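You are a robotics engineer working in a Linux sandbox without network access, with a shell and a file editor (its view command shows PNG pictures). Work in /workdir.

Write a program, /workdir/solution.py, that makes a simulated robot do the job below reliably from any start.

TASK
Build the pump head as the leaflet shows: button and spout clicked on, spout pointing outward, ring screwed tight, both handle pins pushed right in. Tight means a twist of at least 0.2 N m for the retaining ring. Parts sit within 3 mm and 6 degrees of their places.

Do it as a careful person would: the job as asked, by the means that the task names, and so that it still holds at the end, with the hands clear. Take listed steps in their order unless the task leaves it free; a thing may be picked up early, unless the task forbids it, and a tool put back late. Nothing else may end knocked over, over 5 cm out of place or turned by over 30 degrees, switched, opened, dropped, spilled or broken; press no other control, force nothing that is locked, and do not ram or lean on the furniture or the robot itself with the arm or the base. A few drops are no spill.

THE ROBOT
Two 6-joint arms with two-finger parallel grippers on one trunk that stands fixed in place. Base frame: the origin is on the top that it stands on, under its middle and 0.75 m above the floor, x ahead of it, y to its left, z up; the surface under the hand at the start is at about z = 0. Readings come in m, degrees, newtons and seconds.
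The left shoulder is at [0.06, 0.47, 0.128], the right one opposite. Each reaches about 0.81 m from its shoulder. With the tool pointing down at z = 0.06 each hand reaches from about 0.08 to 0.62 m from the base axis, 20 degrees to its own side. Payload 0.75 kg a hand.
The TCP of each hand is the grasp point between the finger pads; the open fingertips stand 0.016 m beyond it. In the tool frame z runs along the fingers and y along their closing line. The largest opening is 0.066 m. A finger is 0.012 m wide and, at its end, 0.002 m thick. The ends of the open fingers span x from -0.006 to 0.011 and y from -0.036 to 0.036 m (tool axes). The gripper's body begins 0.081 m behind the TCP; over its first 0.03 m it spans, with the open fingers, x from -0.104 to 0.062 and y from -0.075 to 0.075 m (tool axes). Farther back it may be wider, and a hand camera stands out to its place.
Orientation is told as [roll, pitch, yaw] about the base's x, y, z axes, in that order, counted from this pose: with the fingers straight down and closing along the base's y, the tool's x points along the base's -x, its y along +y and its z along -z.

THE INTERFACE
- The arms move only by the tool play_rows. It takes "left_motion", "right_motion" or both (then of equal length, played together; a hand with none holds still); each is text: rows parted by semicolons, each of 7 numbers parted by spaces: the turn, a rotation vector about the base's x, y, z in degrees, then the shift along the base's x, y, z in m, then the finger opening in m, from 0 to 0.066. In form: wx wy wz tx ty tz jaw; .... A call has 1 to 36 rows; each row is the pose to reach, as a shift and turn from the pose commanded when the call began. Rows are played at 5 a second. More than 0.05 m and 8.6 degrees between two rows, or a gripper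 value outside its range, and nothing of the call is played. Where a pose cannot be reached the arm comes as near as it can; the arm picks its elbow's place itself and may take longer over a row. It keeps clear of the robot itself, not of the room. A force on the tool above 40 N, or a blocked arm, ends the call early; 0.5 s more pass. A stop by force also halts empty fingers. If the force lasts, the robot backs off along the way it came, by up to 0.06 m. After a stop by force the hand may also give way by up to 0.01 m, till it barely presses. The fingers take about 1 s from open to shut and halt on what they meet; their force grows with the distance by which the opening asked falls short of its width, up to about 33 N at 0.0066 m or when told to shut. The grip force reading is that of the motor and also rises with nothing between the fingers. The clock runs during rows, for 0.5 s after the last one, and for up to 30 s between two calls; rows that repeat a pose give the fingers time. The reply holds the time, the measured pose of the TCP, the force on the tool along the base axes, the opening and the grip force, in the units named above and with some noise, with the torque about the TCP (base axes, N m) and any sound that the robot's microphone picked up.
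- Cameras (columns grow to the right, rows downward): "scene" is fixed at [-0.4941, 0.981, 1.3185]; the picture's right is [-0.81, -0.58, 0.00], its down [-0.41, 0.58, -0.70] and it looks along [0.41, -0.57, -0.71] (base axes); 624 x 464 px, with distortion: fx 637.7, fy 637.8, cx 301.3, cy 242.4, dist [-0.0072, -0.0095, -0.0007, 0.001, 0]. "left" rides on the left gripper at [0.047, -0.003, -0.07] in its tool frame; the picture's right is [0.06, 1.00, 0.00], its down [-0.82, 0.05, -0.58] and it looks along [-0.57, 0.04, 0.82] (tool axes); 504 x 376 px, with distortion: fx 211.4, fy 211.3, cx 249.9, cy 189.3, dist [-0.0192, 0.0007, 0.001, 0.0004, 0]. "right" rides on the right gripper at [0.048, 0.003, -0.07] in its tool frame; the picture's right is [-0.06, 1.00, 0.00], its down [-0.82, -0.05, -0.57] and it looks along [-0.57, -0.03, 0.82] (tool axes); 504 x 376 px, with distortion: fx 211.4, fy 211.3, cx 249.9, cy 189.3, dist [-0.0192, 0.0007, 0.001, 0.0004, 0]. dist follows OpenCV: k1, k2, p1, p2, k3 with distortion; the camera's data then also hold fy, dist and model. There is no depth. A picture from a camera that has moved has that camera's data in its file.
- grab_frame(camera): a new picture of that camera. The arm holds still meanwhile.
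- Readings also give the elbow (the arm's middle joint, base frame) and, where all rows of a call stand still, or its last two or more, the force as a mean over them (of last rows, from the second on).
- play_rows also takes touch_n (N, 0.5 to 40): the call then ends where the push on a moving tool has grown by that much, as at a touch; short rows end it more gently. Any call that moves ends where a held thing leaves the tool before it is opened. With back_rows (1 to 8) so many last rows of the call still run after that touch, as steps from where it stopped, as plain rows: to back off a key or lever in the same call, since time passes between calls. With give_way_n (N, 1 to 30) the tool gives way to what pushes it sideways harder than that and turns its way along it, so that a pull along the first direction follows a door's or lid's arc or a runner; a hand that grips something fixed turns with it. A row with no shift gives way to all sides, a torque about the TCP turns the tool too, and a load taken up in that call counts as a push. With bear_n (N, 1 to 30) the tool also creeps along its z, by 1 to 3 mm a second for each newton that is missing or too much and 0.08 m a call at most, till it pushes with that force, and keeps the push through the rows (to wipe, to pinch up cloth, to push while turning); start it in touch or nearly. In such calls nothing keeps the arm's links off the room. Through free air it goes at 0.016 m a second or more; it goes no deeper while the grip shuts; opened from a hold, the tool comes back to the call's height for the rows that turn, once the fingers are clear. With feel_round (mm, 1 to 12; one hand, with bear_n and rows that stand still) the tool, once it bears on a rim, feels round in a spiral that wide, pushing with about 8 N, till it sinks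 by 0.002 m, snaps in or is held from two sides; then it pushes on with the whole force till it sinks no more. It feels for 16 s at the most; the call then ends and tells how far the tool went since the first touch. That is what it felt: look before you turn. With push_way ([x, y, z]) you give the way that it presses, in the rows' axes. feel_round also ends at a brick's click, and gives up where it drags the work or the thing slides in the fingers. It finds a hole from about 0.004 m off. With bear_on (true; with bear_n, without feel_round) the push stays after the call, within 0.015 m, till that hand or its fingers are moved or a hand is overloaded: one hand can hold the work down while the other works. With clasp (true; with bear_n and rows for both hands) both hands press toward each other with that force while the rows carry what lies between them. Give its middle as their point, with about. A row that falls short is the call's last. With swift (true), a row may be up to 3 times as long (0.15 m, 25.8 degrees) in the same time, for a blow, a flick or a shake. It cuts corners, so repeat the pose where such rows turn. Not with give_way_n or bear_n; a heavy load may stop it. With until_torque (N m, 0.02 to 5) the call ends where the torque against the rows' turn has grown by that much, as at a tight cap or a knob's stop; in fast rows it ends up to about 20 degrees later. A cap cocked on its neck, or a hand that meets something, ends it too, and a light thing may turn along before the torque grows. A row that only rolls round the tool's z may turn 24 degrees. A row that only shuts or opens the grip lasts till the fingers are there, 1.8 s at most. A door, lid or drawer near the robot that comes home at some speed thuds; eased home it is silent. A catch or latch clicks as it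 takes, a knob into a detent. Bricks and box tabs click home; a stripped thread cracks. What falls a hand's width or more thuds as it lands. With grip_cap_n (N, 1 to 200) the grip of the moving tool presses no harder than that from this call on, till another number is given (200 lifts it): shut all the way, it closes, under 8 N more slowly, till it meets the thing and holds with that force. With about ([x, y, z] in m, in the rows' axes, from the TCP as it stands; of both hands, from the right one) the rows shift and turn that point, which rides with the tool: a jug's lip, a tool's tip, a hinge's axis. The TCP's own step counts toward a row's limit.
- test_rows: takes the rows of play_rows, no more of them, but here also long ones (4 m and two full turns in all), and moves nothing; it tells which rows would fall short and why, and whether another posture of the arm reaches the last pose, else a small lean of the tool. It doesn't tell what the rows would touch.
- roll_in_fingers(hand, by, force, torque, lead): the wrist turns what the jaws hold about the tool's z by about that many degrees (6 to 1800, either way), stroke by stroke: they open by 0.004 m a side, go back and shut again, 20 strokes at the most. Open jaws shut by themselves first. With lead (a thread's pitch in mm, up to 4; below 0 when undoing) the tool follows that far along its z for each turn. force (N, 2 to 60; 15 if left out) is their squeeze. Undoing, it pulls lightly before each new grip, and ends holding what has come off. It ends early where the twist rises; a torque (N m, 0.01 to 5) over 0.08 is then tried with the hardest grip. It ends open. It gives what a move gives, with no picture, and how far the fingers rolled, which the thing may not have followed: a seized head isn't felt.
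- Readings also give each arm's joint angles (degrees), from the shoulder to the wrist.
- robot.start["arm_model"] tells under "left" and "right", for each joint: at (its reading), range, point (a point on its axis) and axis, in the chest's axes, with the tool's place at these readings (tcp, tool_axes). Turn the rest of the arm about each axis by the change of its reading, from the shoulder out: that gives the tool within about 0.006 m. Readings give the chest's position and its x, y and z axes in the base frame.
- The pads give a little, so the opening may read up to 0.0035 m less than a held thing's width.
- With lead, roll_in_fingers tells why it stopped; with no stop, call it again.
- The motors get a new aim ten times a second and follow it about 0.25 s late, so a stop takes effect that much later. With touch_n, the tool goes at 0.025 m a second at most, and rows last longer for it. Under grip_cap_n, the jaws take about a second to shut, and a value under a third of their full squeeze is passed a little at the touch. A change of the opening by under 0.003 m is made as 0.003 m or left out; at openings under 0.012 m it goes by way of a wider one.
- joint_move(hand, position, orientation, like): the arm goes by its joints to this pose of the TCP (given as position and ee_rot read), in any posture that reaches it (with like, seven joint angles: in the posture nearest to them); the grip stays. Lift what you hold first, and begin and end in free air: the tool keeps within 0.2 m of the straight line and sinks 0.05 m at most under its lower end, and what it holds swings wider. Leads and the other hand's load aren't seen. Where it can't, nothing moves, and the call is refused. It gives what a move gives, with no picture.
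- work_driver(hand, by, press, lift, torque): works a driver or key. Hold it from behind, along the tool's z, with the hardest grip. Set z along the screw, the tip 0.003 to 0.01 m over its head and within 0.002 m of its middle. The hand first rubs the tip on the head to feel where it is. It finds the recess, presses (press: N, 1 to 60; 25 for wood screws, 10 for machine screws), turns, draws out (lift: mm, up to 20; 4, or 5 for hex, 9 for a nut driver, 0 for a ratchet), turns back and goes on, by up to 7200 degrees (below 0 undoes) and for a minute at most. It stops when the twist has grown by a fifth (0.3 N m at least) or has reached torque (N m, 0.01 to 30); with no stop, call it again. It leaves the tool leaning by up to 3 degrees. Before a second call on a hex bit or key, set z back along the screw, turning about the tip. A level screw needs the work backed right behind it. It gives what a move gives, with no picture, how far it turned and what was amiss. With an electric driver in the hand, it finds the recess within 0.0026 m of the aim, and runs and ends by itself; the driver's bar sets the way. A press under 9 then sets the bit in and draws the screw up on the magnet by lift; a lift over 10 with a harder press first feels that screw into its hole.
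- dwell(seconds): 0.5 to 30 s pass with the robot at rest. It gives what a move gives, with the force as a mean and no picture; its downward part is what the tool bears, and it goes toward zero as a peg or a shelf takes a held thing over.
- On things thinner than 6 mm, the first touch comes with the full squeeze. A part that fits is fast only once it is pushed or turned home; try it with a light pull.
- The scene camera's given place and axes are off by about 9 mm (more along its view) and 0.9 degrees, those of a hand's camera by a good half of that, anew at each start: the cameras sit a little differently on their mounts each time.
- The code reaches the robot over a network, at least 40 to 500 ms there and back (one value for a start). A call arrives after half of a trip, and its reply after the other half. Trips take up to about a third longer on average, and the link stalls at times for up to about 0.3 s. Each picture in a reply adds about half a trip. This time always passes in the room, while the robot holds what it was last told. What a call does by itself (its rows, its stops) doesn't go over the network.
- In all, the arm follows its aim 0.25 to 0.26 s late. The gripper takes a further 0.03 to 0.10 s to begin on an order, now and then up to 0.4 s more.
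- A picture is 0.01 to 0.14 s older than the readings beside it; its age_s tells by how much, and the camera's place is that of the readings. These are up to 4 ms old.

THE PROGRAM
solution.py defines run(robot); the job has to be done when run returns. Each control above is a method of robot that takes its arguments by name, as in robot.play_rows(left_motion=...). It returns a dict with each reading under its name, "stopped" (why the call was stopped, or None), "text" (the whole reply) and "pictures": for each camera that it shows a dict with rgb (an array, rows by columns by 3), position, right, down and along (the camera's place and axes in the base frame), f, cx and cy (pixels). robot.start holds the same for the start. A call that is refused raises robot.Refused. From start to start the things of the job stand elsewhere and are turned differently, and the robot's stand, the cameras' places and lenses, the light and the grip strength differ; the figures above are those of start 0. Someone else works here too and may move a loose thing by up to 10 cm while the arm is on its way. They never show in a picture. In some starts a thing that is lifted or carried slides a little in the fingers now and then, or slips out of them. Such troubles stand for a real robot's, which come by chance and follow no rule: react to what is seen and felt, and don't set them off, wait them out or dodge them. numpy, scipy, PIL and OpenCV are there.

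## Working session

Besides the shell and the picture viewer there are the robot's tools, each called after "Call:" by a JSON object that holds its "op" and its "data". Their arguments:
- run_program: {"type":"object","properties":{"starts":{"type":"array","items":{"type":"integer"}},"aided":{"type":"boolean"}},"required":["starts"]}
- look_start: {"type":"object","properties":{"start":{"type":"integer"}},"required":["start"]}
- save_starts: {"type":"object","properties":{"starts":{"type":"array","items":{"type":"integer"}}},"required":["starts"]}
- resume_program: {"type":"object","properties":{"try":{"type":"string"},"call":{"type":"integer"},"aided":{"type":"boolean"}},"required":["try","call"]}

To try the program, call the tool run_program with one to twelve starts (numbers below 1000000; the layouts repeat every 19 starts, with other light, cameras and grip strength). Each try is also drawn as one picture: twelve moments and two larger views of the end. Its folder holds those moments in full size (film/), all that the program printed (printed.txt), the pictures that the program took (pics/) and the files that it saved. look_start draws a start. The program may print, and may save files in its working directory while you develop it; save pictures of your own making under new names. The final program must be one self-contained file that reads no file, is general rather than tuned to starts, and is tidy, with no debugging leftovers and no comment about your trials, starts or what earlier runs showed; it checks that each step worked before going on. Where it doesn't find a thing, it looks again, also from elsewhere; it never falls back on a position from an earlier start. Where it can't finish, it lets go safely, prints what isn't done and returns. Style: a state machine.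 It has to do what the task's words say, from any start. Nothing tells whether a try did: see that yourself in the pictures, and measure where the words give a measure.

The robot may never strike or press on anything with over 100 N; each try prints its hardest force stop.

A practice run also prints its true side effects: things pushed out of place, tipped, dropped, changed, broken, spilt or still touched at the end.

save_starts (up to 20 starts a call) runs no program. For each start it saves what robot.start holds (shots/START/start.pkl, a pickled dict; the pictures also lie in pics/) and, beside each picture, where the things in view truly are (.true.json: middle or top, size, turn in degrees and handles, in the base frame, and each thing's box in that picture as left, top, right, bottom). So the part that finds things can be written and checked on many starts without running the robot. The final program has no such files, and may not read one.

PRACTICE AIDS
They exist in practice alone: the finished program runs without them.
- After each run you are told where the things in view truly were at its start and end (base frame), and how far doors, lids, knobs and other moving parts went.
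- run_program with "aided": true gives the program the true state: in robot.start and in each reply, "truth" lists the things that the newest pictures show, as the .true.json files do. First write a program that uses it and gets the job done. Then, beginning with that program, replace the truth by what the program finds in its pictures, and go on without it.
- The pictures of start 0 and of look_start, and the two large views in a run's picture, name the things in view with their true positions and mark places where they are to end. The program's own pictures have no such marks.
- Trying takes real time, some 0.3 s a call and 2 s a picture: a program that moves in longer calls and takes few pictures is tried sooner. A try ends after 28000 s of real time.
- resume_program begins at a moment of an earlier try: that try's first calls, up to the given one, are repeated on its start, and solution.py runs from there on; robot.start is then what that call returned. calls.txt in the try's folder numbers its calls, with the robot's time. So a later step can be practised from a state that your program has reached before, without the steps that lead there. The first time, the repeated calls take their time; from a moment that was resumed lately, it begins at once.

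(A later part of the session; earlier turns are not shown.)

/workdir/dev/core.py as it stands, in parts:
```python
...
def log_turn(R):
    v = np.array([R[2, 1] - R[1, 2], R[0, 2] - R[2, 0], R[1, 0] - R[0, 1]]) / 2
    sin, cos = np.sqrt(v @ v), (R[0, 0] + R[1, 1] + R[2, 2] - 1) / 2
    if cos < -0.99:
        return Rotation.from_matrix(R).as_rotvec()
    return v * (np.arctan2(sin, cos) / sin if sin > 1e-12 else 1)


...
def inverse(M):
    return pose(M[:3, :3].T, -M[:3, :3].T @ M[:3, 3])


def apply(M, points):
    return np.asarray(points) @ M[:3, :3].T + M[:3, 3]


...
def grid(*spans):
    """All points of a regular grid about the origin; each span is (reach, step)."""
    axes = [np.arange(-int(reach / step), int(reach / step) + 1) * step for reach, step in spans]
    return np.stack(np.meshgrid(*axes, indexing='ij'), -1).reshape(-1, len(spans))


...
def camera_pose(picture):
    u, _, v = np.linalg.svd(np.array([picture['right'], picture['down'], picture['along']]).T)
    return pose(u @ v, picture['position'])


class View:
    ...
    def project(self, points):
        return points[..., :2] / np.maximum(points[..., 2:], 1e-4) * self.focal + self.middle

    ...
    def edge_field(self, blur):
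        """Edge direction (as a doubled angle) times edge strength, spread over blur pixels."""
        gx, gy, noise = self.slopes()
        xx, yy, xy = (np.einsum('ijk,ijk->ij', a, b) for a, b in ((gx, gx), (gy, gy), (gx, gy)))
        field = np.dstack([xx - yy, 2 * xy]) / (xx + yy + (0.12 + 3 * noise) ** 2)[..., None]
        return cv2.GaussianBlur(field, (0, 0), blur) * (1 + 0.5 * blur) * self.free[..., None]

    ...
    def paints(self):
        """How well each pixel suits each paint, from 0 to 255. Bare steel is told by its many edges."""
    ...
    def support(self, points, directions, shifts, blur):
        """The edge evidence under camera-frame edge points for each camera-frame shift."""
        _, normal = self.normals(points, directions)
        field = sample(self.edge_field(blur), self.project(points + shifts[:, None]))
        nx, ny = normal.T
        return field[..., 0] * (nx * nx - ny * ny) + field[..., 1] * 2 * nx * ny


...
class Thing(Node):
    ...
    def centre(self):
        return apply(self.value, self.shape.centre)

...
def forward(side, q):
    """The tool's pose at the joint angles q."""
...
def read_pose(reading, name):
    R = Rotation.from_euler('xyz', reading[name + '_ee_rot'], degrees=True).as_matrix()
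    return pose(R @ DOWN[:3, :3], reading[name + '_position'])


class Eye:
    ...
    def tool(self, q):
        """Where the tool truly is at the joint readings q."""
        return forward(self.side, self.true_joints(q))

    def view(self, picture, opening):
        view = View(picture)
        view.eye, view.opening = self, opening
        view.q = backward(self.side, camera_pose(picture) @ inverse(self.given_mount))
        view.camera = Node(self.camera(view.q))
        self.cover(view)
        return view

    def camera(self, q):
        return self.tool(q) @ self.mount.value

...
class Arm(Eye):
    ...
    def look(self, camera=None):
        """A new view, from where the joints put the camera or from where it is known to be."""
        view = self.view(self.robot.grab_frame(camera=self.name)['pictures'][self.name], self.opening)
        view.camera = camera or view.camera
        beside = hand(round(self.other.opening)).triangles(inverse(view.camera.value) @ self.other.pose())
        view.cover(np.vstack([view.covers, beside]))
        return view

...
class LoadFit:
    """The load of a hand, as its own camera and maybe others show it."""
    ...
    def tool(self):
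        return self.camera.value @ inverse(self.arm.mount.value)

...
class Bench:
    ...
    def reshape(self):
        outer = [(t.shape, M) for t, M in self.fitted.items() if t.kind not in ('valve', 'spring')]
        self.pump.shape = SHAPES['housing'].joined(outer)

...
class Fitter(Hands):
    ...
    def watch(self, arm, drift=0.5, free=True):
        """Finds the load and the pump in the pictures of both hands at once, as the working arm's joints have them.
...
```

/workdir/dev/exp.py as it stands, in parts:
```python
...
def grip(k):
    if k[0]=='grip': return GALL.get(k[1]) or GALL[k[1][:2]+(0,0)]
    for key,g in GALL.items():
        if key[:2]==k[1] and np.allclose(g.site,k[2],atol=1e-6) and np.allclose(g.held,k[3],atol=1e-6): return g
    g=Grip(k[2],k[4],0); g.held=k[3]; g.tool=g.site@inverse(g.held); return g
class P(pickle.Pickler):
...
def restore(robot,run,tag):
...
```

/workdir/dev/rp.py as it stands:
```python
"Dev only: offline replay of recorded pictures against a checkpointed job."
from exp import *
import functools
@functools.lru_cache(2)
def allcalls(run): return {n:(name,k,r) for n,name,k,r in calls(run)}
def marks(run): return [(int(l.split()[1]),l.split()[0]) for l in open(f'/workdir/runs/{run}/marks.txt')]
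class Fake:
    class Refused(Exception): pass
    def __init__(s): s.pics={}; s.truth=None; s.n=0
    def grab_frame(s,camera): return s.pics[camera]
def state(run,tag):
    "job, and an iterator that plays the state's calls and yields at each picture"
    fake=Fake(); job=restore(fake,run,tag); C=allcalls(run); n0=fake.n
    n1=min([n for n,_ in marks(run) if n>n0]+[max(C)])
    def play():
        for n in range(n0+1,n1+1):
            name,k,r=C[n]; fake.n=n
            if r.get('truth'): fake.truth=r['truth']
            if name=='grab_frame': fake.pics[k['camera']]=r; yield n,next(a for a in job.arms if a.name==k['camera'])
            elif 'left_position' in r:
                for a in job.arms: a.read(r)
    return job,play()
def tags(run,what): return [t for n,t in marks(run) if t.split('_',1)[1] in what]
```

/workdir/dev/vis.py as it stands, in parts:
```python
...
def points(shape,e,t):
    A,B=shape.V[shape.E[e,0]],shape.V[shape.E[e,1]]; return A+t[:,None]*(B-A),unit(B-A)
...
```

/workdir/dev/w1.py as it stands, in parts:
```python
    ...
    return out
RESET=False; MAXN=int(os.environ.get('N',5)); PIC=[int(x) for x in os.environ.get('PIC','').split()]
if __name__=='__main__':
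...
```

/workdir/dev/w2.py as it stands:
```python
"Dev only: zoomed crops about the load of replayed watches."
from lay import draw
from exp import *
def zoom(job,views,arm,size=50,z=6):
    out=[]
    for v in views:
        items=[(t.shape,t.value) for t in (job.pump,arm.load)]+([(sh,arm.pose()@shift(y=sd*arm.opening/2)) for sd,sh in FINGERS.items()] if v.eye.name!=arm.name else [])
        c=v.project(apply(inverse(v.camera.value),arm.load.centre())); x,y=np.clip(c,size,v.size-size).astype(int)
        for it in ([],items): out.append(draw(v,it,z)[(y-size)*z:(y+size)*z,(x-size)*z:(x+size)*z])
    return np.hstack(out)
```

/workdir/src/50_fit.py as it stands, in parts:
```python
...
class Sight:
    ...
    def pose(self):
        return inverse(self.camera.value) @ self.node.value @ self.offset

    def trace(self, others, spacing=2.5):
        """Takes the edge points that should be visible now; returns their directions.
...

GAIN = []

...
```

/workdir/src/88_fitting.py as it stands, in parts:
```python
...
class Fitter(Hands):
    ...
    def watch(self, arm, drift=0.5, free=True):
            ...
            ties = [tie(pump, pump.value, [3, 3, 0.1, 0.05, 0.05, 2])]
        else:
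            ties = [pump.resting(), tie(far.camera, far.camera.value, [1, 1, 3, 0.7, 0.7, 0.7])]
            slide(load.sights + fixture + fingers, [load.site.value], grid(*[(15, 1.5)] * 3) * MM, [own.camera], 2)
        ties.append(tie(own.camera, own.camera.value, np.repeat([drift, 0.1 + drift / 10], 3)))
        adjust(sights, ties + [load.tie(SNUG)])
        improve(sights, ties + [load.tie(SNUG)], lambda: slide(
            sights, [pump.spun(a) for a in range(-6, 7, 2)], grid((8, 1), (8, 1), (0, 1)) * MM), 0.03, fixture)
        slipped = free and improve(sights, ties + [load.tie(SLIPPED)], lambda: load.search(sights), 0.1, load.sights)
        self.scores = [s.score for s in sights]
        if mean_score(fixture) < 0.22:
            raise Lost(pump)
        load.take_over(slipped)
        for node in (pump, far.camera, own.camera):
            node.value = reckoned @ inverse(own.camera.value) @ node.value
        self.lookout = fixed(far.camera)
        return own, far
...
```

View /workdir/v/a.png

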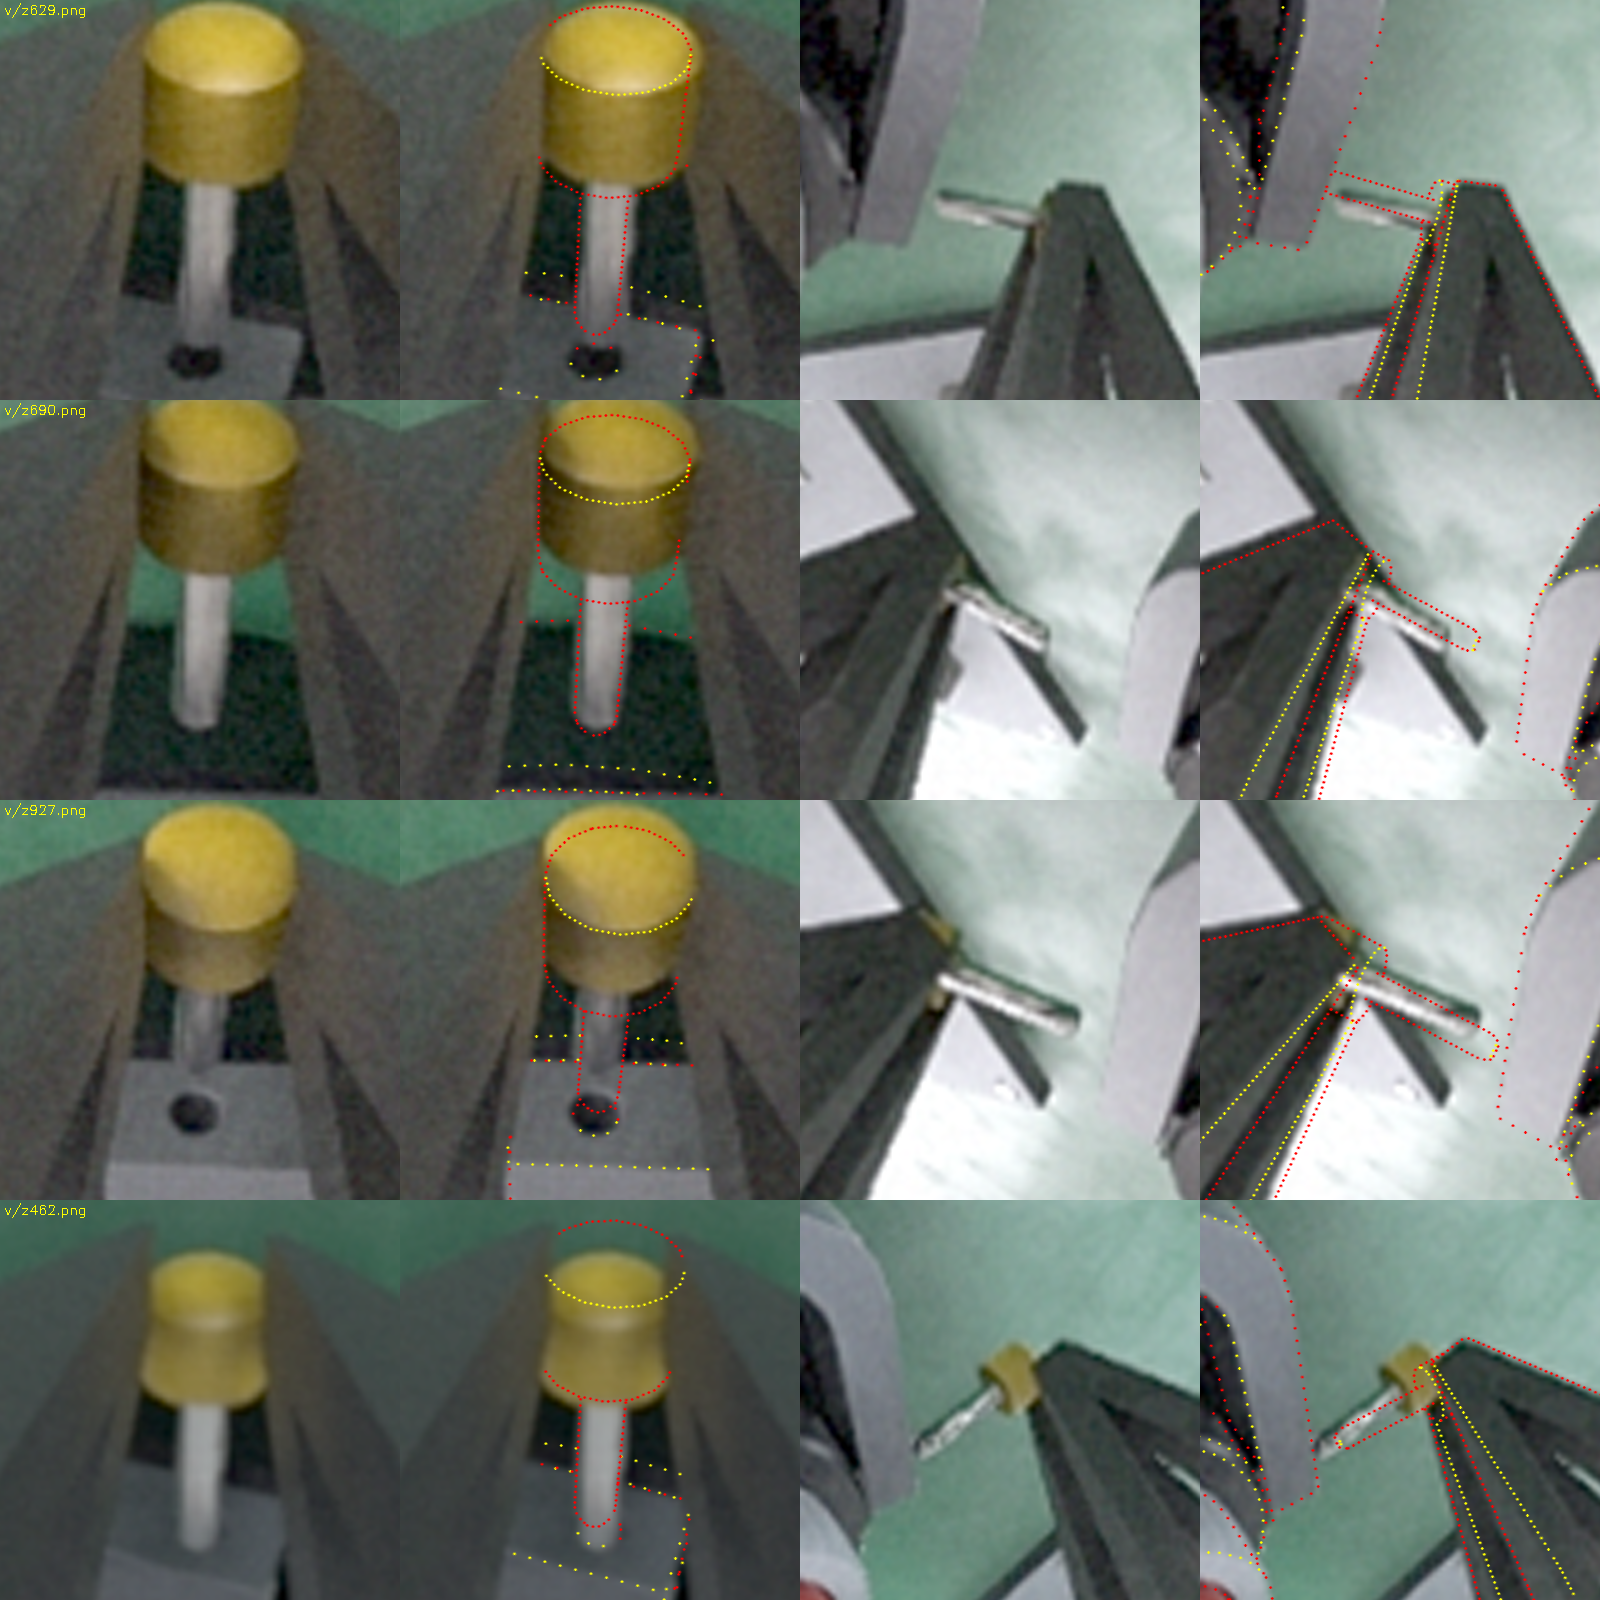

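```bash
cd /workdir/dev; export OMP_NUM_THREADS=1 OPENBLAS_NUM_THREADS=1; sed -i 's/lambda: load.search(sights), 0.1, load.sights)$/lambda: load.search(sights), MARGIN[0], load.sights)/' ../src/88_fitting.py; sed -i 's/^GAIN = \[\]/GAIN = []\nMARGIN = [0.1]/' ../src/50_fit.py; sed -i 's/^RESET=False;/MARGIN[0]=float(os.environ.get("M",0.1)); RESET=False;/' w1.py; cd ..; python3 build.py; cd dev; M=-1 PIC="629 690 927 462" N=3 python3 w1.py 034_start0 034_start10 pin | cut -c1-150; cd ..; python3 dev/mm.py a 1 - 0.8 v/z629.png v/z690.png v/z927.png v/z462.png
```

```text
_start0 620 pin     out  32.4 err [-0.9 -2.6 -1.7] tilt 95.3/94 yaw -0.8 sc [43 40 48 35 79 67  0] gain [0 6] held [-0.5 -1.1 -5.9]
_start0 623 pin     out  32.7 err [-0.7 -2.2 -2. ] tilt 89.9/89 yaw -1.1 sc [43 48 61 26 74 74  0] gain [0 0] held [-0.8 -0.7 -6.4]
_start0 629 pin     out  26.1 err [-1.3 -2.1 -2.2] tilt 89.9/89 yaw -1.2 sc [45 45 60 33 70 69  0] gain [0 0] held [-0.9 -0.5 -5.8]
_start0 681 pin     out  32.4 err [ 1.1  5.3 -2. ] tilt 95.9/92 yaw -1.3 sc [49 41 46 38 48 64  0] gain [0 5] held [-1.1  0.4 -6.4]
_start0 684 pin     out  44.5 err [ 0.6  5.  -2.2] tilt 94.0/92 yaw -1.3 sc [47 51 59 34 69 64  0] gain [0 3] held [-1.1  0.5 -4.5]
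_start0 690 pin     out  40.1 err [-0.2  5.3 -2.7] tilt 93.9/91 yaw -0.7 sc [48 49 58 42 62 74  0] gain [0 0] held [-1.3  0.9 -4.5]
_start0 763 pin     out  32.2 err [0.4 4.6 0.3] tilt 88.3/84 yaw -0.9 sc [47 60 44 48 47 65  0] gain [0 1] held [0.8 1.6 2.1]
_start0 767 pin     out  43.4 err [ 0.8  4.4 -0.1] tilt 83.8/84 yaw -1.2 sc [45 52 51 39 54 75  0] gain [0 4] held [1.2 0.1 6.9]
_start0 778 pin     out  38.0 err [ 2.4  4.2 -0.8] tilt 78.9/84 yaw -1.7 sc [38 46 59 40 29 62  0] gain [0 7] held [ 1.4 -0.1 11.6]
_start0 826 pin     out  30.6 err [ 0.1  5.  -1.4] tilt 84.7/84 yaw -0.8 sc [48 59 50 34 56 70  0] gain [ 0 -1] held [0.3 4.4 6.1]
_start0 829 pin     out  44.1 err [ 0.3  3.8 -0.9] tilt 81.6/84 yaw -0.7 sc [45 53 51 32 65 70  0] gain [0 0] held [1.  2.2 9.3]
_start0 835 pin     out  41.1 err [0.6 2.4 0.1] tilt 79.7/84 yaw -0.6 sc [44 55 56 45 53 67  0] gain [0 6] held [ 1.5  0.9 11.1]
_start0 918 pin     out  33.3 err [-0.   2.6  0.7] tilt 88.5/84 yaw -0.8 sc [45 59 35 52 59 62  0] gain [0 0] held [1.8 2.2 2.4]
_start0 921 pin     out  33.4 err [0.2 3.4 2. ] tilt 97.5/84 yaw -0.9 sc [45 54 47 44 71 66  0] gain [0 3] held [ 1.2  2.9 -6.6]
_start0 927 pin     out  29.2 err [-0.4  3.6 -0.2] tilt 82.8/83 yaw -0.8 sc [44 54 53 39 59 65  0] gain [0 5] held [1.1 2.2 7.6]
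_start0 1015 pin     out  36.2 err [0.7 1.7 1.2] tilt 84.8/83 yaw -1.5 sc [47 52 32 59 48 63  0] gain [0 7] held [2.8 0.4 5.8]
_start0 1018 pin     out  33.5 err [ 0.6  3.2 -0.6] tilt 82.6/84 yaw -1.6 sc [47 47 58 45 66 66  0] gain [ 0 11] held [1.2 1.9 8.3]
_start0 1023 pin     out  28.1 err [ 0.8  3.8 -1.9] tilt 78.3/84 yaw -1.3 sc [43 45 56 46 55 69  0] gain [0 4] held [ 1.1  2.  12.7]
_start0 1111 pin     out  33.9 err [-0.2  3.8  1.5] tilt 86.2/83 yaw -1.0 sc [49 51 38 47 50 63  0] gain [0 7] held [1.2 1.8 4.5]
_start0 1114 pin     out  33.8 err [-0.6  2.9 -1.1] tilt 83.1/84 yaw -1.1 sc [47 51 58 45 64 65  0] gain [0 9] held [1.2 1.9 7.9]
_start0 1125 pin     out  24.3 err [ 1.   4.5 -0.9] tilt 90.4/90 yaw -1.2 sc [43 44 53 39 36 71  0] gain [0 0] held [0.5 3.6 7. ]
start10 455 pin     out  31.8 err [-0.2  4.1  1.3] tilt 84.5/98 yaw  0.8 sc [50 56 41 22 81 73  0] gain [0 0] held [-1.6  1.3  5.1]
start10 458 pin     out  31.4 err [-0.2  1.5  2.1] tilt 92.5/98 yaw  0.4 sc [49 44 60 28 80 76  0] gain [0 7] held [-4.2  2.9 -3.2]
start10 462 pin     out  25.5 err [-0.3 -0.1 -0.4] tilt 94.1/98 yaw  0.4 sc [50 43 61 43 71 77  0] gain [0 9] held [-5.3  5.1 -4.5]
start10 534 pin     out  29.4 err [-8.4 -3.1 18.2] tilt 92.6/95 yaw  0.4 sc [53 17 44 21 72 14  0] gain [0 4] held [-1.2  1.4 -2.6]
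start10 537 pin     out  28.6 err [-9.  -4.1 14.4] tilt 84.1/95 yaw  0.4 sc [49 11 52 11 71 26  0] gain [0 1] held [-2.6  2.9  5.9]
start10 540 pin     out  21.2 err [-9.8 -5.8 11.2] tilt 79.0/95 yaw  0.2 sc [48 14 58 18 68 28  0] gain [-1  4] held [-5.2  5.1 10.7]
```

View /workdir/v/a.png

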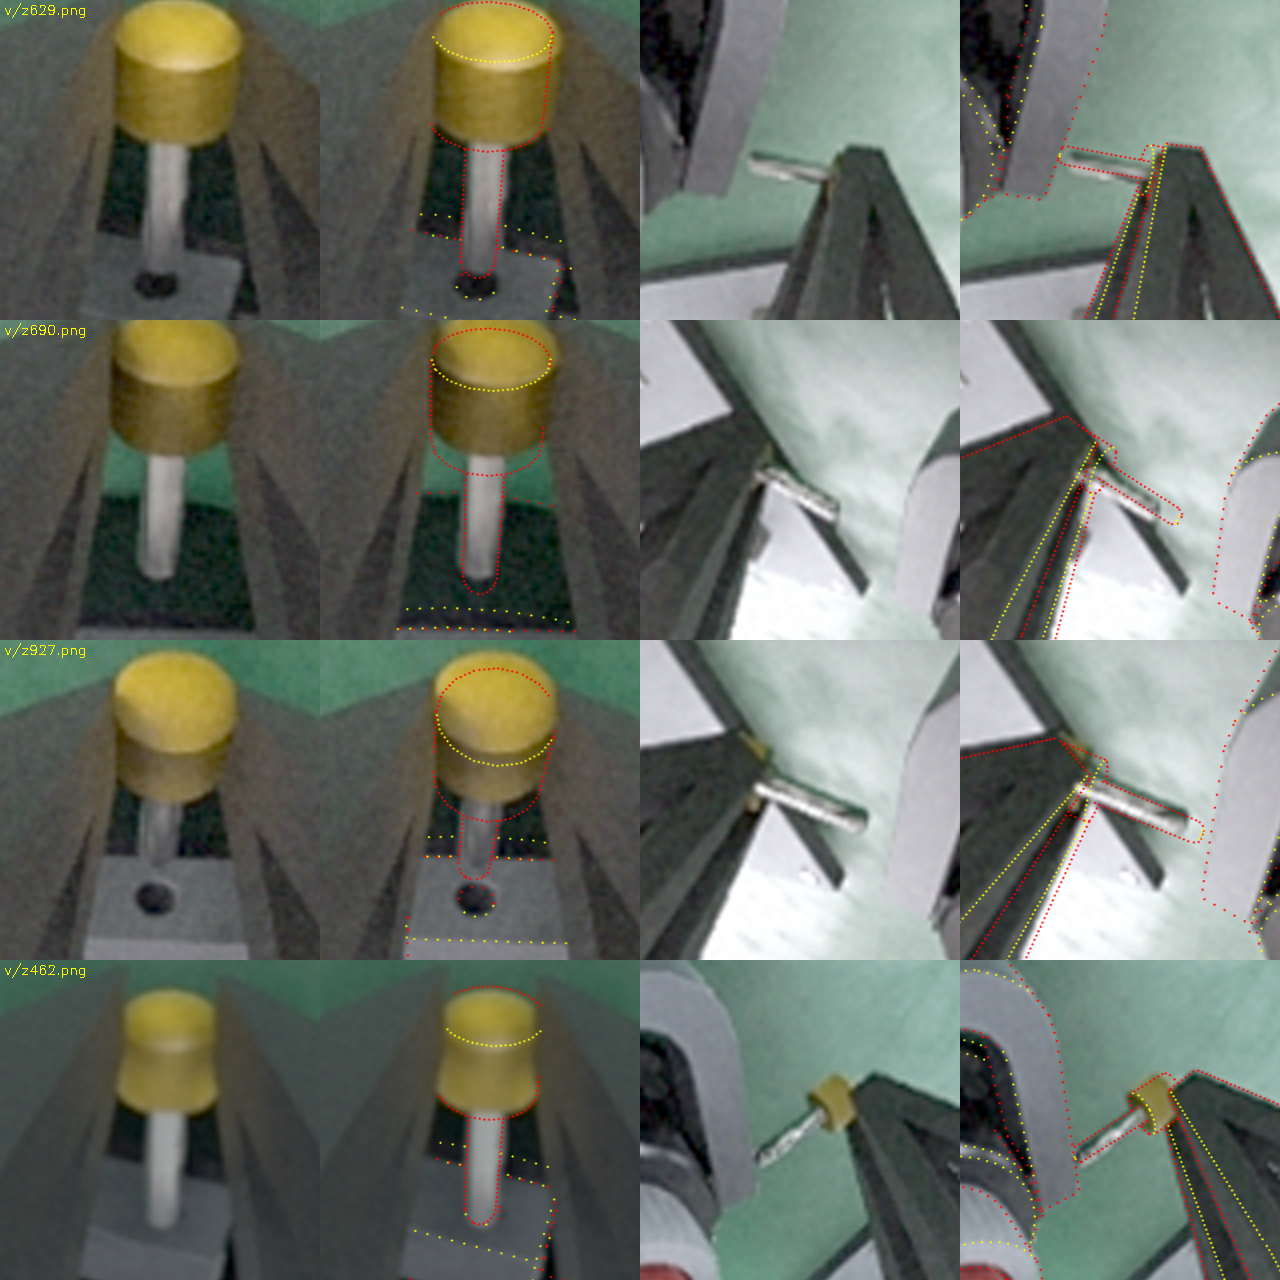

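```bash
cd /workdir/dev; export OMP_NUM_THREADS=1 OPENBLAS_NUM_THREADS=1; cat > w3.py <<'EOF'
from w1 import *
run,tag,N=sys.argv[1],sys.argv[2],int(sys.argv[3])
job,it=state(run,tag); arm=job.option.arm; job.lookout=None; last=None; count=0
for n,a in it:
    if a is arm.other and last==(n-1,arm):
        if count==0: job.fit(job.pump,[a.look()],25,turns=range(-6,7,2))
        vs=job.watch(arm,[6,1.5,0.5][min(count,2)]); count+=1
        if n==N: break
    last=n,a
own,far=vs
load=LoadFit(arm,own,[own,far]); tool=load.tool()
for s in load.sights:
    d=s.trace([],4); k=s.clear; M=s.pose(); print(len(k),k.sum(),s.trust.sum())
    sh=grid((6,1),(0,1),(6,1))*MM@tool[:3,:3].T
    sup=s.view.support(apply(M,s.points[k]),d[k]@M[:3,:3].T,sh@s.camera.value[:3,:3],1.5)@s.trust[k]/s.trust[k].sum()
    print((sup.reshape(13,13)*100).astype(int))
f=own.edge_field(0.5); c=own.project(apply(inverse(own.camera.value),arm.load.centre())).astype(int)
im=np.hstack([own.rgb[...,::-1],np.dstack([np.linalg.norm(f,axis=2)*200]*3).clip(0,255).astype(np.uint8),np.dstack([own.free*255]*3),own.paints()[...,[8,5,9]]])
W=own.size[0]; cv2.imwrite('/workdir/v/a.png',cv2.resize(np.hstack([im[c[1]-50:c[1]+50,c[0]-40+k*W:c[0]+40+k*W] for k in range(4)]),None,fx=5,fy=5,interpolation=cv2.INTER_NEAREST))
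EOF
python3 w3.py 034_start0 909_insert 927
```

```text
40 30 24.999999999999996
[[-3  0  1  3  4  6  6  5  1 -2 -4 -3  1]
 [ 0  2  3  5  6  6  4  1 -2 -2  0  6 16]
 [ 3  4  5  6  6  4  0 -1  0  3 12 26 42]
 [ 4  4  6  6  4  1  0  2 10 22 37 52 60]
 [ 4  7  7  5  3  3  9 19 33 48 58 63 61]
 [ 8  8  6  6  9 18 30 45 57 63 60 54 48]
 [11 10 12 18 28 41 55 60 58 52 44 35 28]
 [15 19 25 37 50 55 53 47 39 32 26 22 20]
 [23 33 42 48 47 40 33 29 25 21 20 21 25]
 [33 39 39 33 29 28 25 21 19 20 24 29 32]
 [29 27 25 26 25 22 20 20 24 30 33 33 27]
 [21 22 23 23 21 20 23 28 33 34 28 20 13]
 [20 21 21 20 23 28 32 33 28 19 13  9  7]]
36 32 25.0
[[ -9  -6  -3   1   3   3   3   6  12  17  21  21  18]
 [-12  -8  -2   2   5   5   5   9  13  17  19  18  14]
 [-13  -8  -1   4   7   8  11  15  18  19  18  15  12]
 [-10  -5   2   7  10  12  16  22  25  24  20  15  12]
 [ -5   2   9  14  15  17  22  28  30  28  24  18  15]
 [  0   9  18  22  23  24  28  33  35  32  27  22  19]
 [  6  16  23  27  29  30  34  38  39  36  30  26  24]
 [ 13  20  25  28  31  33  38  42  43  38  32  28  27]
 [ 17  21  24  27  29  34  39  44  44  39  33  30  28]
 [ 19  20  20  23  26  32  39  44  44  39  34  32  29]
 [ 20  18  16  18  22  29  37  42  42  38  35  32  27]
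 [ 19  16  13  14  20  28  35  39  38  37  34  31  24]
 [ 17  14  13  15  21  28  33  35  35  34  33  27  19]]
```

View /workdir/v/a.png

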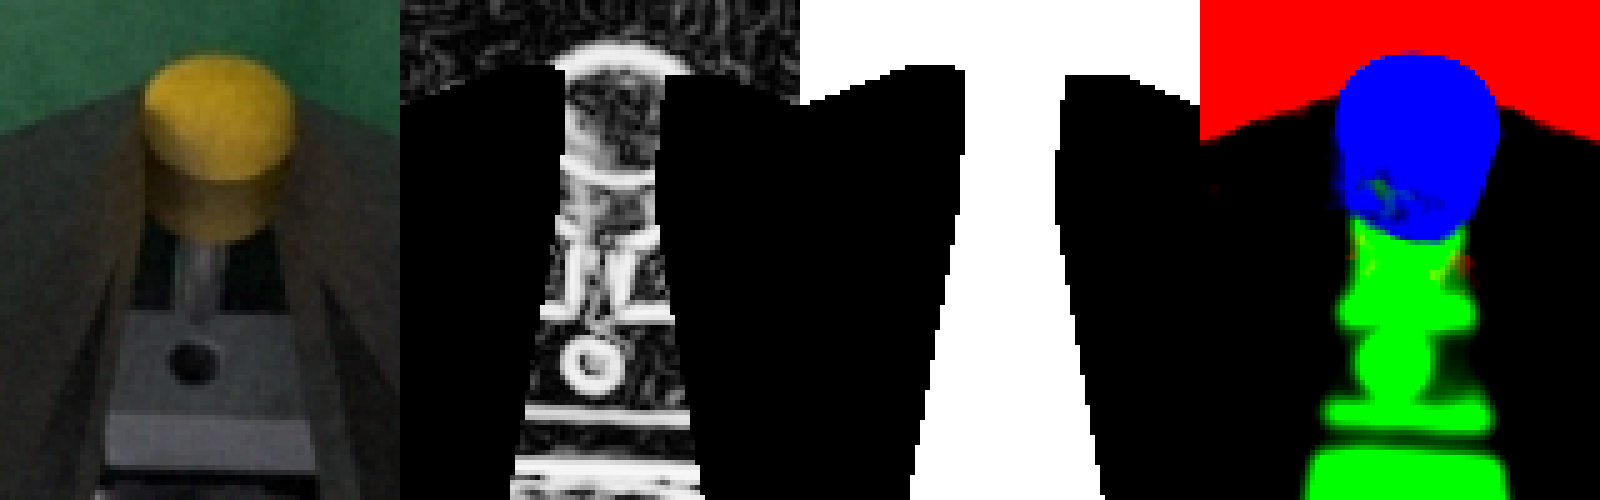

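```bash
cd /workdir/dev; export OMP_NUM_THREADS=1 OPENBLAS_NUM_THREADS=1; cat >> w3.py <<'EOF'
print('gap',gap(arm.pose(),tool)/UNITS, 'held',gap(arm.held,arm.grip.held)/UNITS)
print(gap(arm.load.value,load.site.value@inverse(arm.grip.site))/UNITS)
cv2.imwrite('/workdir/v/a.png',zoom(job,vs,arm,40,5))
EOF
python3 w3.py 034_start0 909_insert 927 | tail -2;  M=-1 python3 w3.py 034_start0 909_insert 927
```

```text
gap [-0.7  -1.8   0.71 -0.01  0.09  0.03] held [ 0.85  0.18  3.09 -0.05  1.33 -0.6 ]
[-0.72 -1.81  0.75 -0.01  0.09  0.03]
46 36 25.0
[[ 0  1  6  4  0 -4 -8 -9 -8 -5 -1  3  8]
 [ 6  6  3  0 -5 -8 -9 -7 -3  1  7 12 18]
 [ 6  3 -1 -6 -9 -8 -5  0  6 12 18 26 35]
 [ 2 -3 -8 -9 -6 -1  4 11 18 27 36 43 47]
 [-5 -8 -7 -3  3 10 18 27 37 44 48 49 43]
 [-6 -3  2  9 18 27 37 45 51 50 43 35 31]
 [ 1  9 18 27 36 44 52 49 42 35 28 20 14]
 [18 27 35 44 49 47 40 33 24 17 12 10  6]
 [33 41 45 43 39 30 21 15 12  9  6  4  4]
 [38 40 37 28 19 14 12  9  6  5  5  8 10]
 [33 26 19 14 11  9  7  5  6  9 12 12  9]
 [19 14 11  9  7  6  7 11 14 14 10  5  1]
 [12 11  9  8  9 12 15 15 11  5  1  0  1]]
36 32 25.0
[[-12  -9  -5  -2   0   1   3   6  12  17  20  18  13]
 [-12  -8  -5  -1   1   4   8  12  16  18  17  13   9]
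 [ -9  -5  -2   0   3   8  14  19  23  21  16  10   7]
 [ -3   0   3   5   8  13  20  27  29  25  17  10   9]
 [  2   7  10  13  15  19  26  33  34  28  20  15  15]
 [  6  12  16  20  24  29  34  38  36  30  24  21  22]
 [ 11  16  20  26  32  37  41  42  38  31  27  27  29]
 [ 15  17  21  28  36  42  45  43  38  32  30  32  32]
 [ 18  18  21  27  35  41  44  42  37  32  31  33  32]
 [ 19  19  21  26  32  38  40  38  34  31  31  32  29]
 [ 20  19  20  24  29  34  35  32  30  29  30  29  23]
 [ 20  19  21  24  27  30  30  29  27  28  29  24  16]
 [ 19  19  21  24  27  29  28  27  27  29  26  19  10]]
gap [-0.7  -1.8   0.71 -0.01  0.09  0.03] held [1.1  0.12 2.18 0.05 7.62 0.74]
[-0.72 -1.81  0.75 -0.01  0.09  0.03]
```

View /workdir/v/a.png

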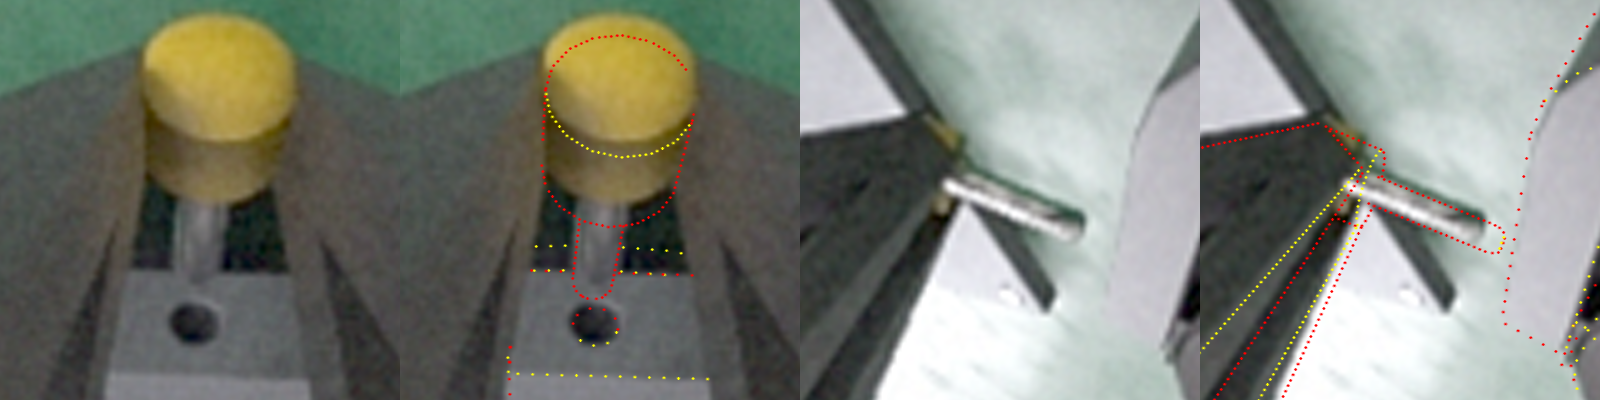

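```bash
cd /workdir/dev; cat > w4.py <<'EOF'
from rp import *
run=sys.argv[1]
job=restore(Fake(),run,tags(run,['insert'])[0]); C=allcalls(run); last={}; out=[]
for n in sorted(C):
    name,k,r=C[n]
    if name=='grab_frame':
        a=next(a for a in job.arms if a.name==k['camera'])
        if n<8: print(r.keys(), r['pictures'][a.name].keys())
        if a.name in last:
            M=camera_pose(r['pictures'][a.name])@inverse(a.given_mount); d=gap(M,last[a.name][1])/UNITS
            out.append((n,a.name,last[a.name][0],d,np.round(M[:3,:3].T@d[:3],2),last[a.name][2]))
    elif 'left_position' in r:
        for a in job.arms: last[a.name]=n,read_pose(r,a.name),round(r[a.name+'_gripper_width']*1000)
for o in out[::9]: print(*o)
EOF
python3 w4.py 034_start0
```

```text
dict_keys(['stopped', 'text', 'taken', 'truth', 'pictures']) dict_keys(['position', 'right', 'down', 'along', 'f', 'cx', 'cy', 'fy', 'dist', 'model', 'age_s', 'rgb'])
5 left 4 [ 0.84  2.01 -0.41  0.08 -0.03  0.01] [ 2.09 -0.39  0.61] 66
34 right 33 [-0.08 -0.06  0.    0.01 -0.1   0.03] [0.1  0.01 0.01] 66
64 left 63 [-0.27  0.98 -0.06  0.03 -0.03 -0.08] [0.88 0.51 0.07] 9
80 right 78 [-0.19 -0.1  -0.09 -0.01 -0.03 -0.  ] [ 0.2   0.11 -0.05] 66
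108 left 107 [-0.02  0.09  0.45 -0.01  0.03 -0.01] [ 0.2   0.09 -0.4 ] 23
128 right 127 [ 0.68 -0.64  0.22  0.03 -0.08  0.01] [ 0.64  0.63 -0.33] 20
157 right 156 [-0.62 -0.   -0.07  0.02 -0.05  0.01] [0.31 0.55 0.02] 10
171 left 169 [ 1.79 -0.14  0.42 -0.1  -0.07  0.01] [ 0.79 -1.28 -1.08] 66
203 right 202 [ 0.75  0.25  0.23  0.03 -0.08  0.07] [ 0.17  0.79 -0.2 ] 40
234 right 233 [-0.29  0.48 -0.24  0.04 -0.09  0.04] [-0.19  0.49  0.29] 59
258 left 256 [ 1.78 -0.62  0.63 -0.07 -0.09  0.03] [ 1.21 -1.36 -0.79] 66
336 left 335 [-0.29  0.36 -0.15 -0.    0.02 -0.03] [0.37 0.26 0.18] 18
371 right 370 [ 0.38  0.42 -0.14  0.05  0.05  0.03] [0.08 0.55 0.16] 16
401 left 399 [ 1.61  0.67 -1.23  0.06 -0.18 -0.04] [ 1.96 -0.57 -0.63] 66
423 right 422 [ 0.69  0.76  0.22  0.03 -0.04  0.01] [ 0.2   1.02 -0.18] 16
448 left 446 [ 1.31  0.79 -1.55  0.01 -0.12  0.04] [ 1.92 -0.95 -0.39] 66
473 left 471 [ 1.48  1.03 -1.63  0.05 -0.15 -0.06] [ 2.08 -1.09 -0.6 ] 66
492 right 491 [ 0.59  0.37  0.04 -0.01 -0.01  0.09] [-0.07  0.69 -0.06] 16
506 left 504 [ 1.31  0.8  -1.27 -0.01 -0.11  0.06] [ 1.74 -0.79 -0.55] 66
546 right 545 [ 0.75 -0.62 -0.07  0.07 -0.02  0.06] [0.52 0.83 0.06] 22
570 right 569 [ 0.12  0.57  0.02 -0.02 -0.    0.02] [ 0.2   0.54 -0.01] 11
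586 left 584 [ 0.6   1.4  -0.95 -0.01 -0.11 -0.02] [ 1.65 -0.11 -0.69] 66
612 left 611 [ 1.89 -0.58 -0.26 -0.07 -0.09 -0.05] [ 0.71 -1.87  0.09] 12
632 right 630 [-0.35 -0.27 -0.1  -0.04 -0.08 -0.04] [ 0.33  0.28 -0.14] 66
655 left 654 [-0.5   0.28  0.13 -0.03 -0.   -0.04] [ 0.56  0.16 -0.09] 60
683 left 682 [ 0.86  2.06 -0.39  0.08 -0.09 -0.05] [ 2.25 -0.25 -0.08] 12
699 right 697 [ 0.39 -0.74 -0.1   0.04 -0.11 -0.01] [ 0.34  0.47 -0.61] 66
735 left 734 [ 0.26  1.67 -0.29 -0.11 -0.06 -0.14] [ 1.57 -0.58 -0.37] 12
777 left 776 [ 0.73  1.86 -0.69  0.09 -0.09 -0.03] [ 2.1  -0.21 -0.15] 12
791 right 789 [ 0.13 -0.65 -0.3   0.05 -0.1   0.02] [ 0.27  0.59 -0.31] 66
828 left 827 [ 0.96  1.97 -0.85  0.03 -0.12 -0.05] [ 2.34 -0.06 -0.11] 12
844 right 842 [ 0.39 -0.58 -0.32  0.05 -0.1   0.03] [ 0.49  0.46 -0.38] 66
867 left 866 [ 1.01  1.59 -0.59 -0.02 -0.1  -0.03] [ 1.95  0.16 -0.23] 12
898 right 897 [-0.1  -0.52  0.22  0.04 -0.1   0.04] [ 0.53  0.19 -0.13] 66
926 left 925 [ 0.66  1.78 -0.73  0.01 -0.1  -0.01] [ 2.02 -0.23 -0.08] 12
945 right 943 [ 0.28 -0.46 -0.71  0.06 -0.09 -0.02] [ 0.66  0.61 -0.02] 66
972 left 971 [ 0.59  1.9  -0.38  0.07 -0.04 -0.07] [ 1.94 -0.41 -0.41] 12
987 right 985 [ 0.38 -0.46 -0.46 -0.01 -0.09  0.02] [ 0.58  0.44 -0.22] 66
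1010 left 1009 [ 1.01  2.18 -0.84  0.08 -0.13 -0.07] [ 2.53 -0.2  -0.19] 12
1028 left 1027 [ 1.15  1.59 -0.66  0.08 -0.1  -0.03] [ 2.04  0.25 -0.2 ] 12
1046 right 1044 [ 0.09 -0.76 -0.51  0.   -0.03  0.08] [ 0.38  0.81 -0.23] 66
1074 left 1073 [ 0.96  1.94 -0.56  0.06 -0.09 -0.06] [ 2.2  -0.23 -0.34] 12
1091 right 1089 [ 0.39 -0.67 -0.24  0.   -0.11  0.06] [ 0.44  0.48 -0.48] 66
1114 right 1112 [ 0.57 -0.58 -0.17  0.04 -0.08  0.01] [ 0.53  0.31 -0.56] 66
1136 left 1135 [ 0.85  1.81 -0.94  0.02 -0.09  0.01] [ 2.19 -0.21 -0.19] 12
1169 left 1168 [ 1.74 -0.44  0.07 -0.04 -0.07 -0.09] [ 0.56 -1.7   0.12] 40
1235 right 1234 [ 1.    0.15  0.11 -0.03 -0.07  0.09] [ 0.22  0.99 -0.01] 40
1294 right 1292 [ 0.8   0.05  0.33  0.06 -0.04  0.07] [ 0.17  0.8  -0.29] 40
```

```bash
cd /workdir/dev; cat > w4.py <<'EOF'
from rp import *
for run in sys.argv[1:]:
  job=restore(Fake(),run,tags(run,['insert'])[0]); C=allcalls(run); last={}; out={a.name:[] for a in job.arms}
  for n in sorted(C):
    name,k,r=C[n]
    if name=='grab_frame':
        if k['camera'] in last: out[k['camera']].append((camera_pose(r['pictures'][k['camera']]),*last[k['camera']],n))
    elif 'left_position' in r:
        for a in job.arms: last[a.name]=read_pose(r,a.name),np.array(r[a.name+'_joint angles'])
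  for a in job.arms:
    Cs,Ts,Q,N=(np.array(x) for x in zip(*out[a.name]))
    F=np.array([forward(a.side,np.delete(q,2)*DEG) for q in Q])
    def fit(P,T):
        A=np.concatenate([np.c_[np.eye(3),M[:3,:3]] for M in T]); y=(P[:,:3,3]-T[:,:3,3]).ravel()/MM
        x=np.linalg.lstsq(A,y,rcond=None)[0]; res=np.linalg.norm((y-A@x).reshape(-1,3),axis=1)
        return 'base %s tool %s res med %.2f p99 %.2f max %.2f'%(x[:3],x[3:],np.median(res),np.percentile(res,99),res.max())
    print(run,a.name,len(Cs)); print('  cam-tcp',fit(Cs,Ts)); print('  tcp-fk ',fit(Ts,F)); print('  cam-fk ',fit(Cs,F))
    rot=np.array([log_turn((inverse(T)@c@inverse(a.given_mount))[:3,:3]) for c,T in zip(Cs,Ts)])/DEG; print('  rot',rot.mean(0),rot.std(0))
EOF
python3 w4.py 034_start0 034_start1 034_start10
```

```text
034_start0 left 216
  cam-tcp base [ 0.91  0.56 -0.11] tool [ 47.27  -2.85 -69.97] res med 0.27 p99 0.56 max 0.69
  tcp-fk  base [0.02 0.06 0.08] tool [-0.1   0.01  0.12] res med 0.38 p99 0.87 max 1.18
  cam-fk  base [ 0.92  0.62 -0.04] tool [ 47.22  -2.86 -69.83] res med 0.39 p99 0.86 max 1.07
  rot [0.   0.07 0.07] [0.06 0.05 0.04]
034_start0 right 212
  cam-tcp base [ 0.23 -0.1  -0.02] tool [ 47.66   2.88 -69.83] res med 0.26 p99 0.84 max 1.21
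  tcp-fk  base [ 0.   -0.06  0.07] tool [-0.1   0.01  0.09] res med 0.44 p99 0.87 max 1.00
  cam-fk  base [ 0.23 -0.15  0.04] tool [ 47.62   2.93 -69.72] res med 0.42 p99 1.10 max 1.24
  rot [ 0.02  0.   -0.06] [0.05 0.06 0.03]
034_start1 left 130
  cam-tcp base [-0.3  -0.86 -0.16] tool [ 47.27  -2.82 -70.  ] res med 0.25 p99 1.01 max 1.21
  tcp-fk  base [-0.02  0.05  0.07] tool [-0.08 -0.01  0.08] res med 0.41 p99 0.81 max 0.95
  cam-fk  base [-0.32 -0.82 -0.12] tool [ 47.23  -2.86 -69.9 ] res med 0.39 p99 1.36 max 1.56
  rot [ 0.07  0.03 -0.03] [0.05 0.06 0.04]
034_start1 right 124
  cam-tcp base [-0.22 -0.07  0.14] tool [ 47.27   2.82 -69.95] res med 0.27 p99 0.77 max 0.84
  tcp-fk  base [-0.01 -0.02  0.  ] tool [-0.07  0.    0.02] res med 0.42 p99 0.91 max 0.99
  cam-fk  base [-0.23 -0.08  0.13] tool [ 47.25   2.87 -69.9 ] res med 0.41 p99 1.00 max 1.17
  rot [-0.   -0.04 -0.05] [0.05 0.05 0.04]
034_start10 left 122
  cam-tcp base [ 0.13 -0.77 -0.14] tool [ 47.24  -2.85 -70.05] res med 0.23 p99 0.54 max 0.64
  tcp-fk  base [-0.03  0.04 -0.04] tool [-0.06  0.04  0.07] res med 0.36 p99 0.84 max 0.90
  cam-fk  base [ 0.1  -0.74 -0.19] tool [ 47.23  -2.86 -69.95] res med 0.34 p99 0.69 max 0.79
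  rot [ 0.02 -0.02  0.01] [0.07 0.06 0.03]
034_start10 right 94
  cam-tcp base [-0.25 -0.15 -0.06] tool [ 47.23   2.83 -70.07] res med 0.21 p99 0.47 max 0.56
  tcp-fk  base [0.05 0.04 0.21] tool [-0.09 -0.02  0.15] res med 0.41 p99 0.81 max 0.97
  cam-fk  base [-0.18 -0.13  0.14] tool [ 47.22   2.85 -69.87] res med 0.32 p99 0.71 max 0.75
  rot [-0.08  0.04  0.01] [0.06 0.06 0.03]
```

```bash
cd /workdir/dev; cat > w4.py <<'EOF'
from rp import *
allr=[]
for run in sys.argv[1:]:
  C=allcalls(run); last={}; out={a:[] for a in SIDES}
  for n in sorted(C):
    name,k,r=C[n]
    if name=='grab_frame':
        if k['camera'] in last: out[k['camera']].append((camera_pose(r['pictures'][k['camera']]),*last[k['camera']],n))
    elif 'left_position' in r:
        for a in SIDES:
            kind='still' if a+'_motion' not in k and k.get('hand')!=a else 'swift' if k.get('swift') else 'joint' if name=='joint_move' else 'rows'
            last[a]=read_pose(r,a),kind
  for a in SIDES:
    Cs,Ts,K,N=(np.array(x) for x in zip(*out[a]))
    A=np.concatenate([np.c_[np.eye(3),M[:3,:3]] for M in Ts]); y=(Cs[:,:3,3]-Ts[:,:3,3]).ravel()/MM
    x=np.linalg.lstsq(A,y,rcond=None)[0]; res=(y-A@x).reshape(-1,3)
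    x8=np.linalg.lstsq(A[:21],y[:21],rcond=None)[0]; res8=(y-A@x8).reshape(-1,3)
    print(run,a,x[:3],x8[:3],'res8 rms %.2f'%np.sqrt((res8**2).sum(1).mean()))
    allr+=[(k,np.linalg.norm(e),run,n,e) for k,e,n in zip(K,res,N)]
for kind in ('still','swift','rows'):
    e=np.array([r[1] for r in allr if r[0]==kind]); print(kind,len(e),np.percentile(e,[50,90,99,100]))
for r in sorted(allr,key=lambda r:-r[1])[:8]: print(r)
EOF
python3 w4.py 034_start0 034_start1 034_start10 034_start3
```

```text
034_start0 left [ 0.91  0.56 -0.11] [ 0.97  0.54 -0.55] res8 rms 0.47
034_start0 right [ 0.23 -0.1  -0.02] [ 0.25 -0.03 -0.12] res8 rms 0.33
034_start1 left [-0.3  -0.86 -0.16] [-0.33 -1.   -0.89] res8 rms 0.64
034_start1 right [-0.22 -0.07  0.14] [-0.21 -0.04  0.06] res8 rms 0.31
034_start10 left [ 0.13 -0.77 -0.14] [ 0.02 -0.77 -0.39] res8 rms 0.30
034_start10 right [-0.25 -0.15 -0.06] [-0.26 -0.3  -0.08] res8 rms 0.30
034_start3 left [-0.71 -0.08 -0.13] [-0.66 -0.14  0.1 ] res8 rms 0.34
034_start3 right [-0.1   0.18  0.09] [ 0.02  0.18 -0.02] res8 rms 0.36
still 436 [0.23 0.38 0.5  0.62]
swift 322 [0.26 0.47 0.97 1.21]
rows 487 [0.26 0.42 0.81 1.2 ]
(np.str_('swift'), np.float64(1.2098762981771434), '034_start1', np.int64(100), array([ 0.26,  0.01, -1.18]))
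(np.str_('swift'), np.float64(1.2087732938979394), '034_start0', np.int64(65), array([0.41, 1.04, 0.46]))
(np.str_('rows'), np.float64(1.2032992743781459), '034_start3', np.int64(707), array([ 0.4 , -1.13, -0.07]))
(np.str_('swift'), np.float64(1.101862593691125), '034_start0', np.int64(620), array([-0.93,  0.58,  0.12]))
(np.str_('rows'), np.float64(1.0627931242446371), '034_start3', np.int64(428), array([-0.16, -0.24, -1.02]))
(np.str_('swift'), np.float64(1.0085154534176588), '034_start1', np.int64(52), array([ 0.65, -0.58, -0.51]))
(np.str_('rows'), np.float64(1.0005484129251037), '034_start1', np.int64(54), array([-0.41,  0.26, -0.87]))
(np.str_('rows'), np.float64(0.8434805958954796), '034_start1', np.int64(253), array([0.35, 0.76, 0.07]))
```

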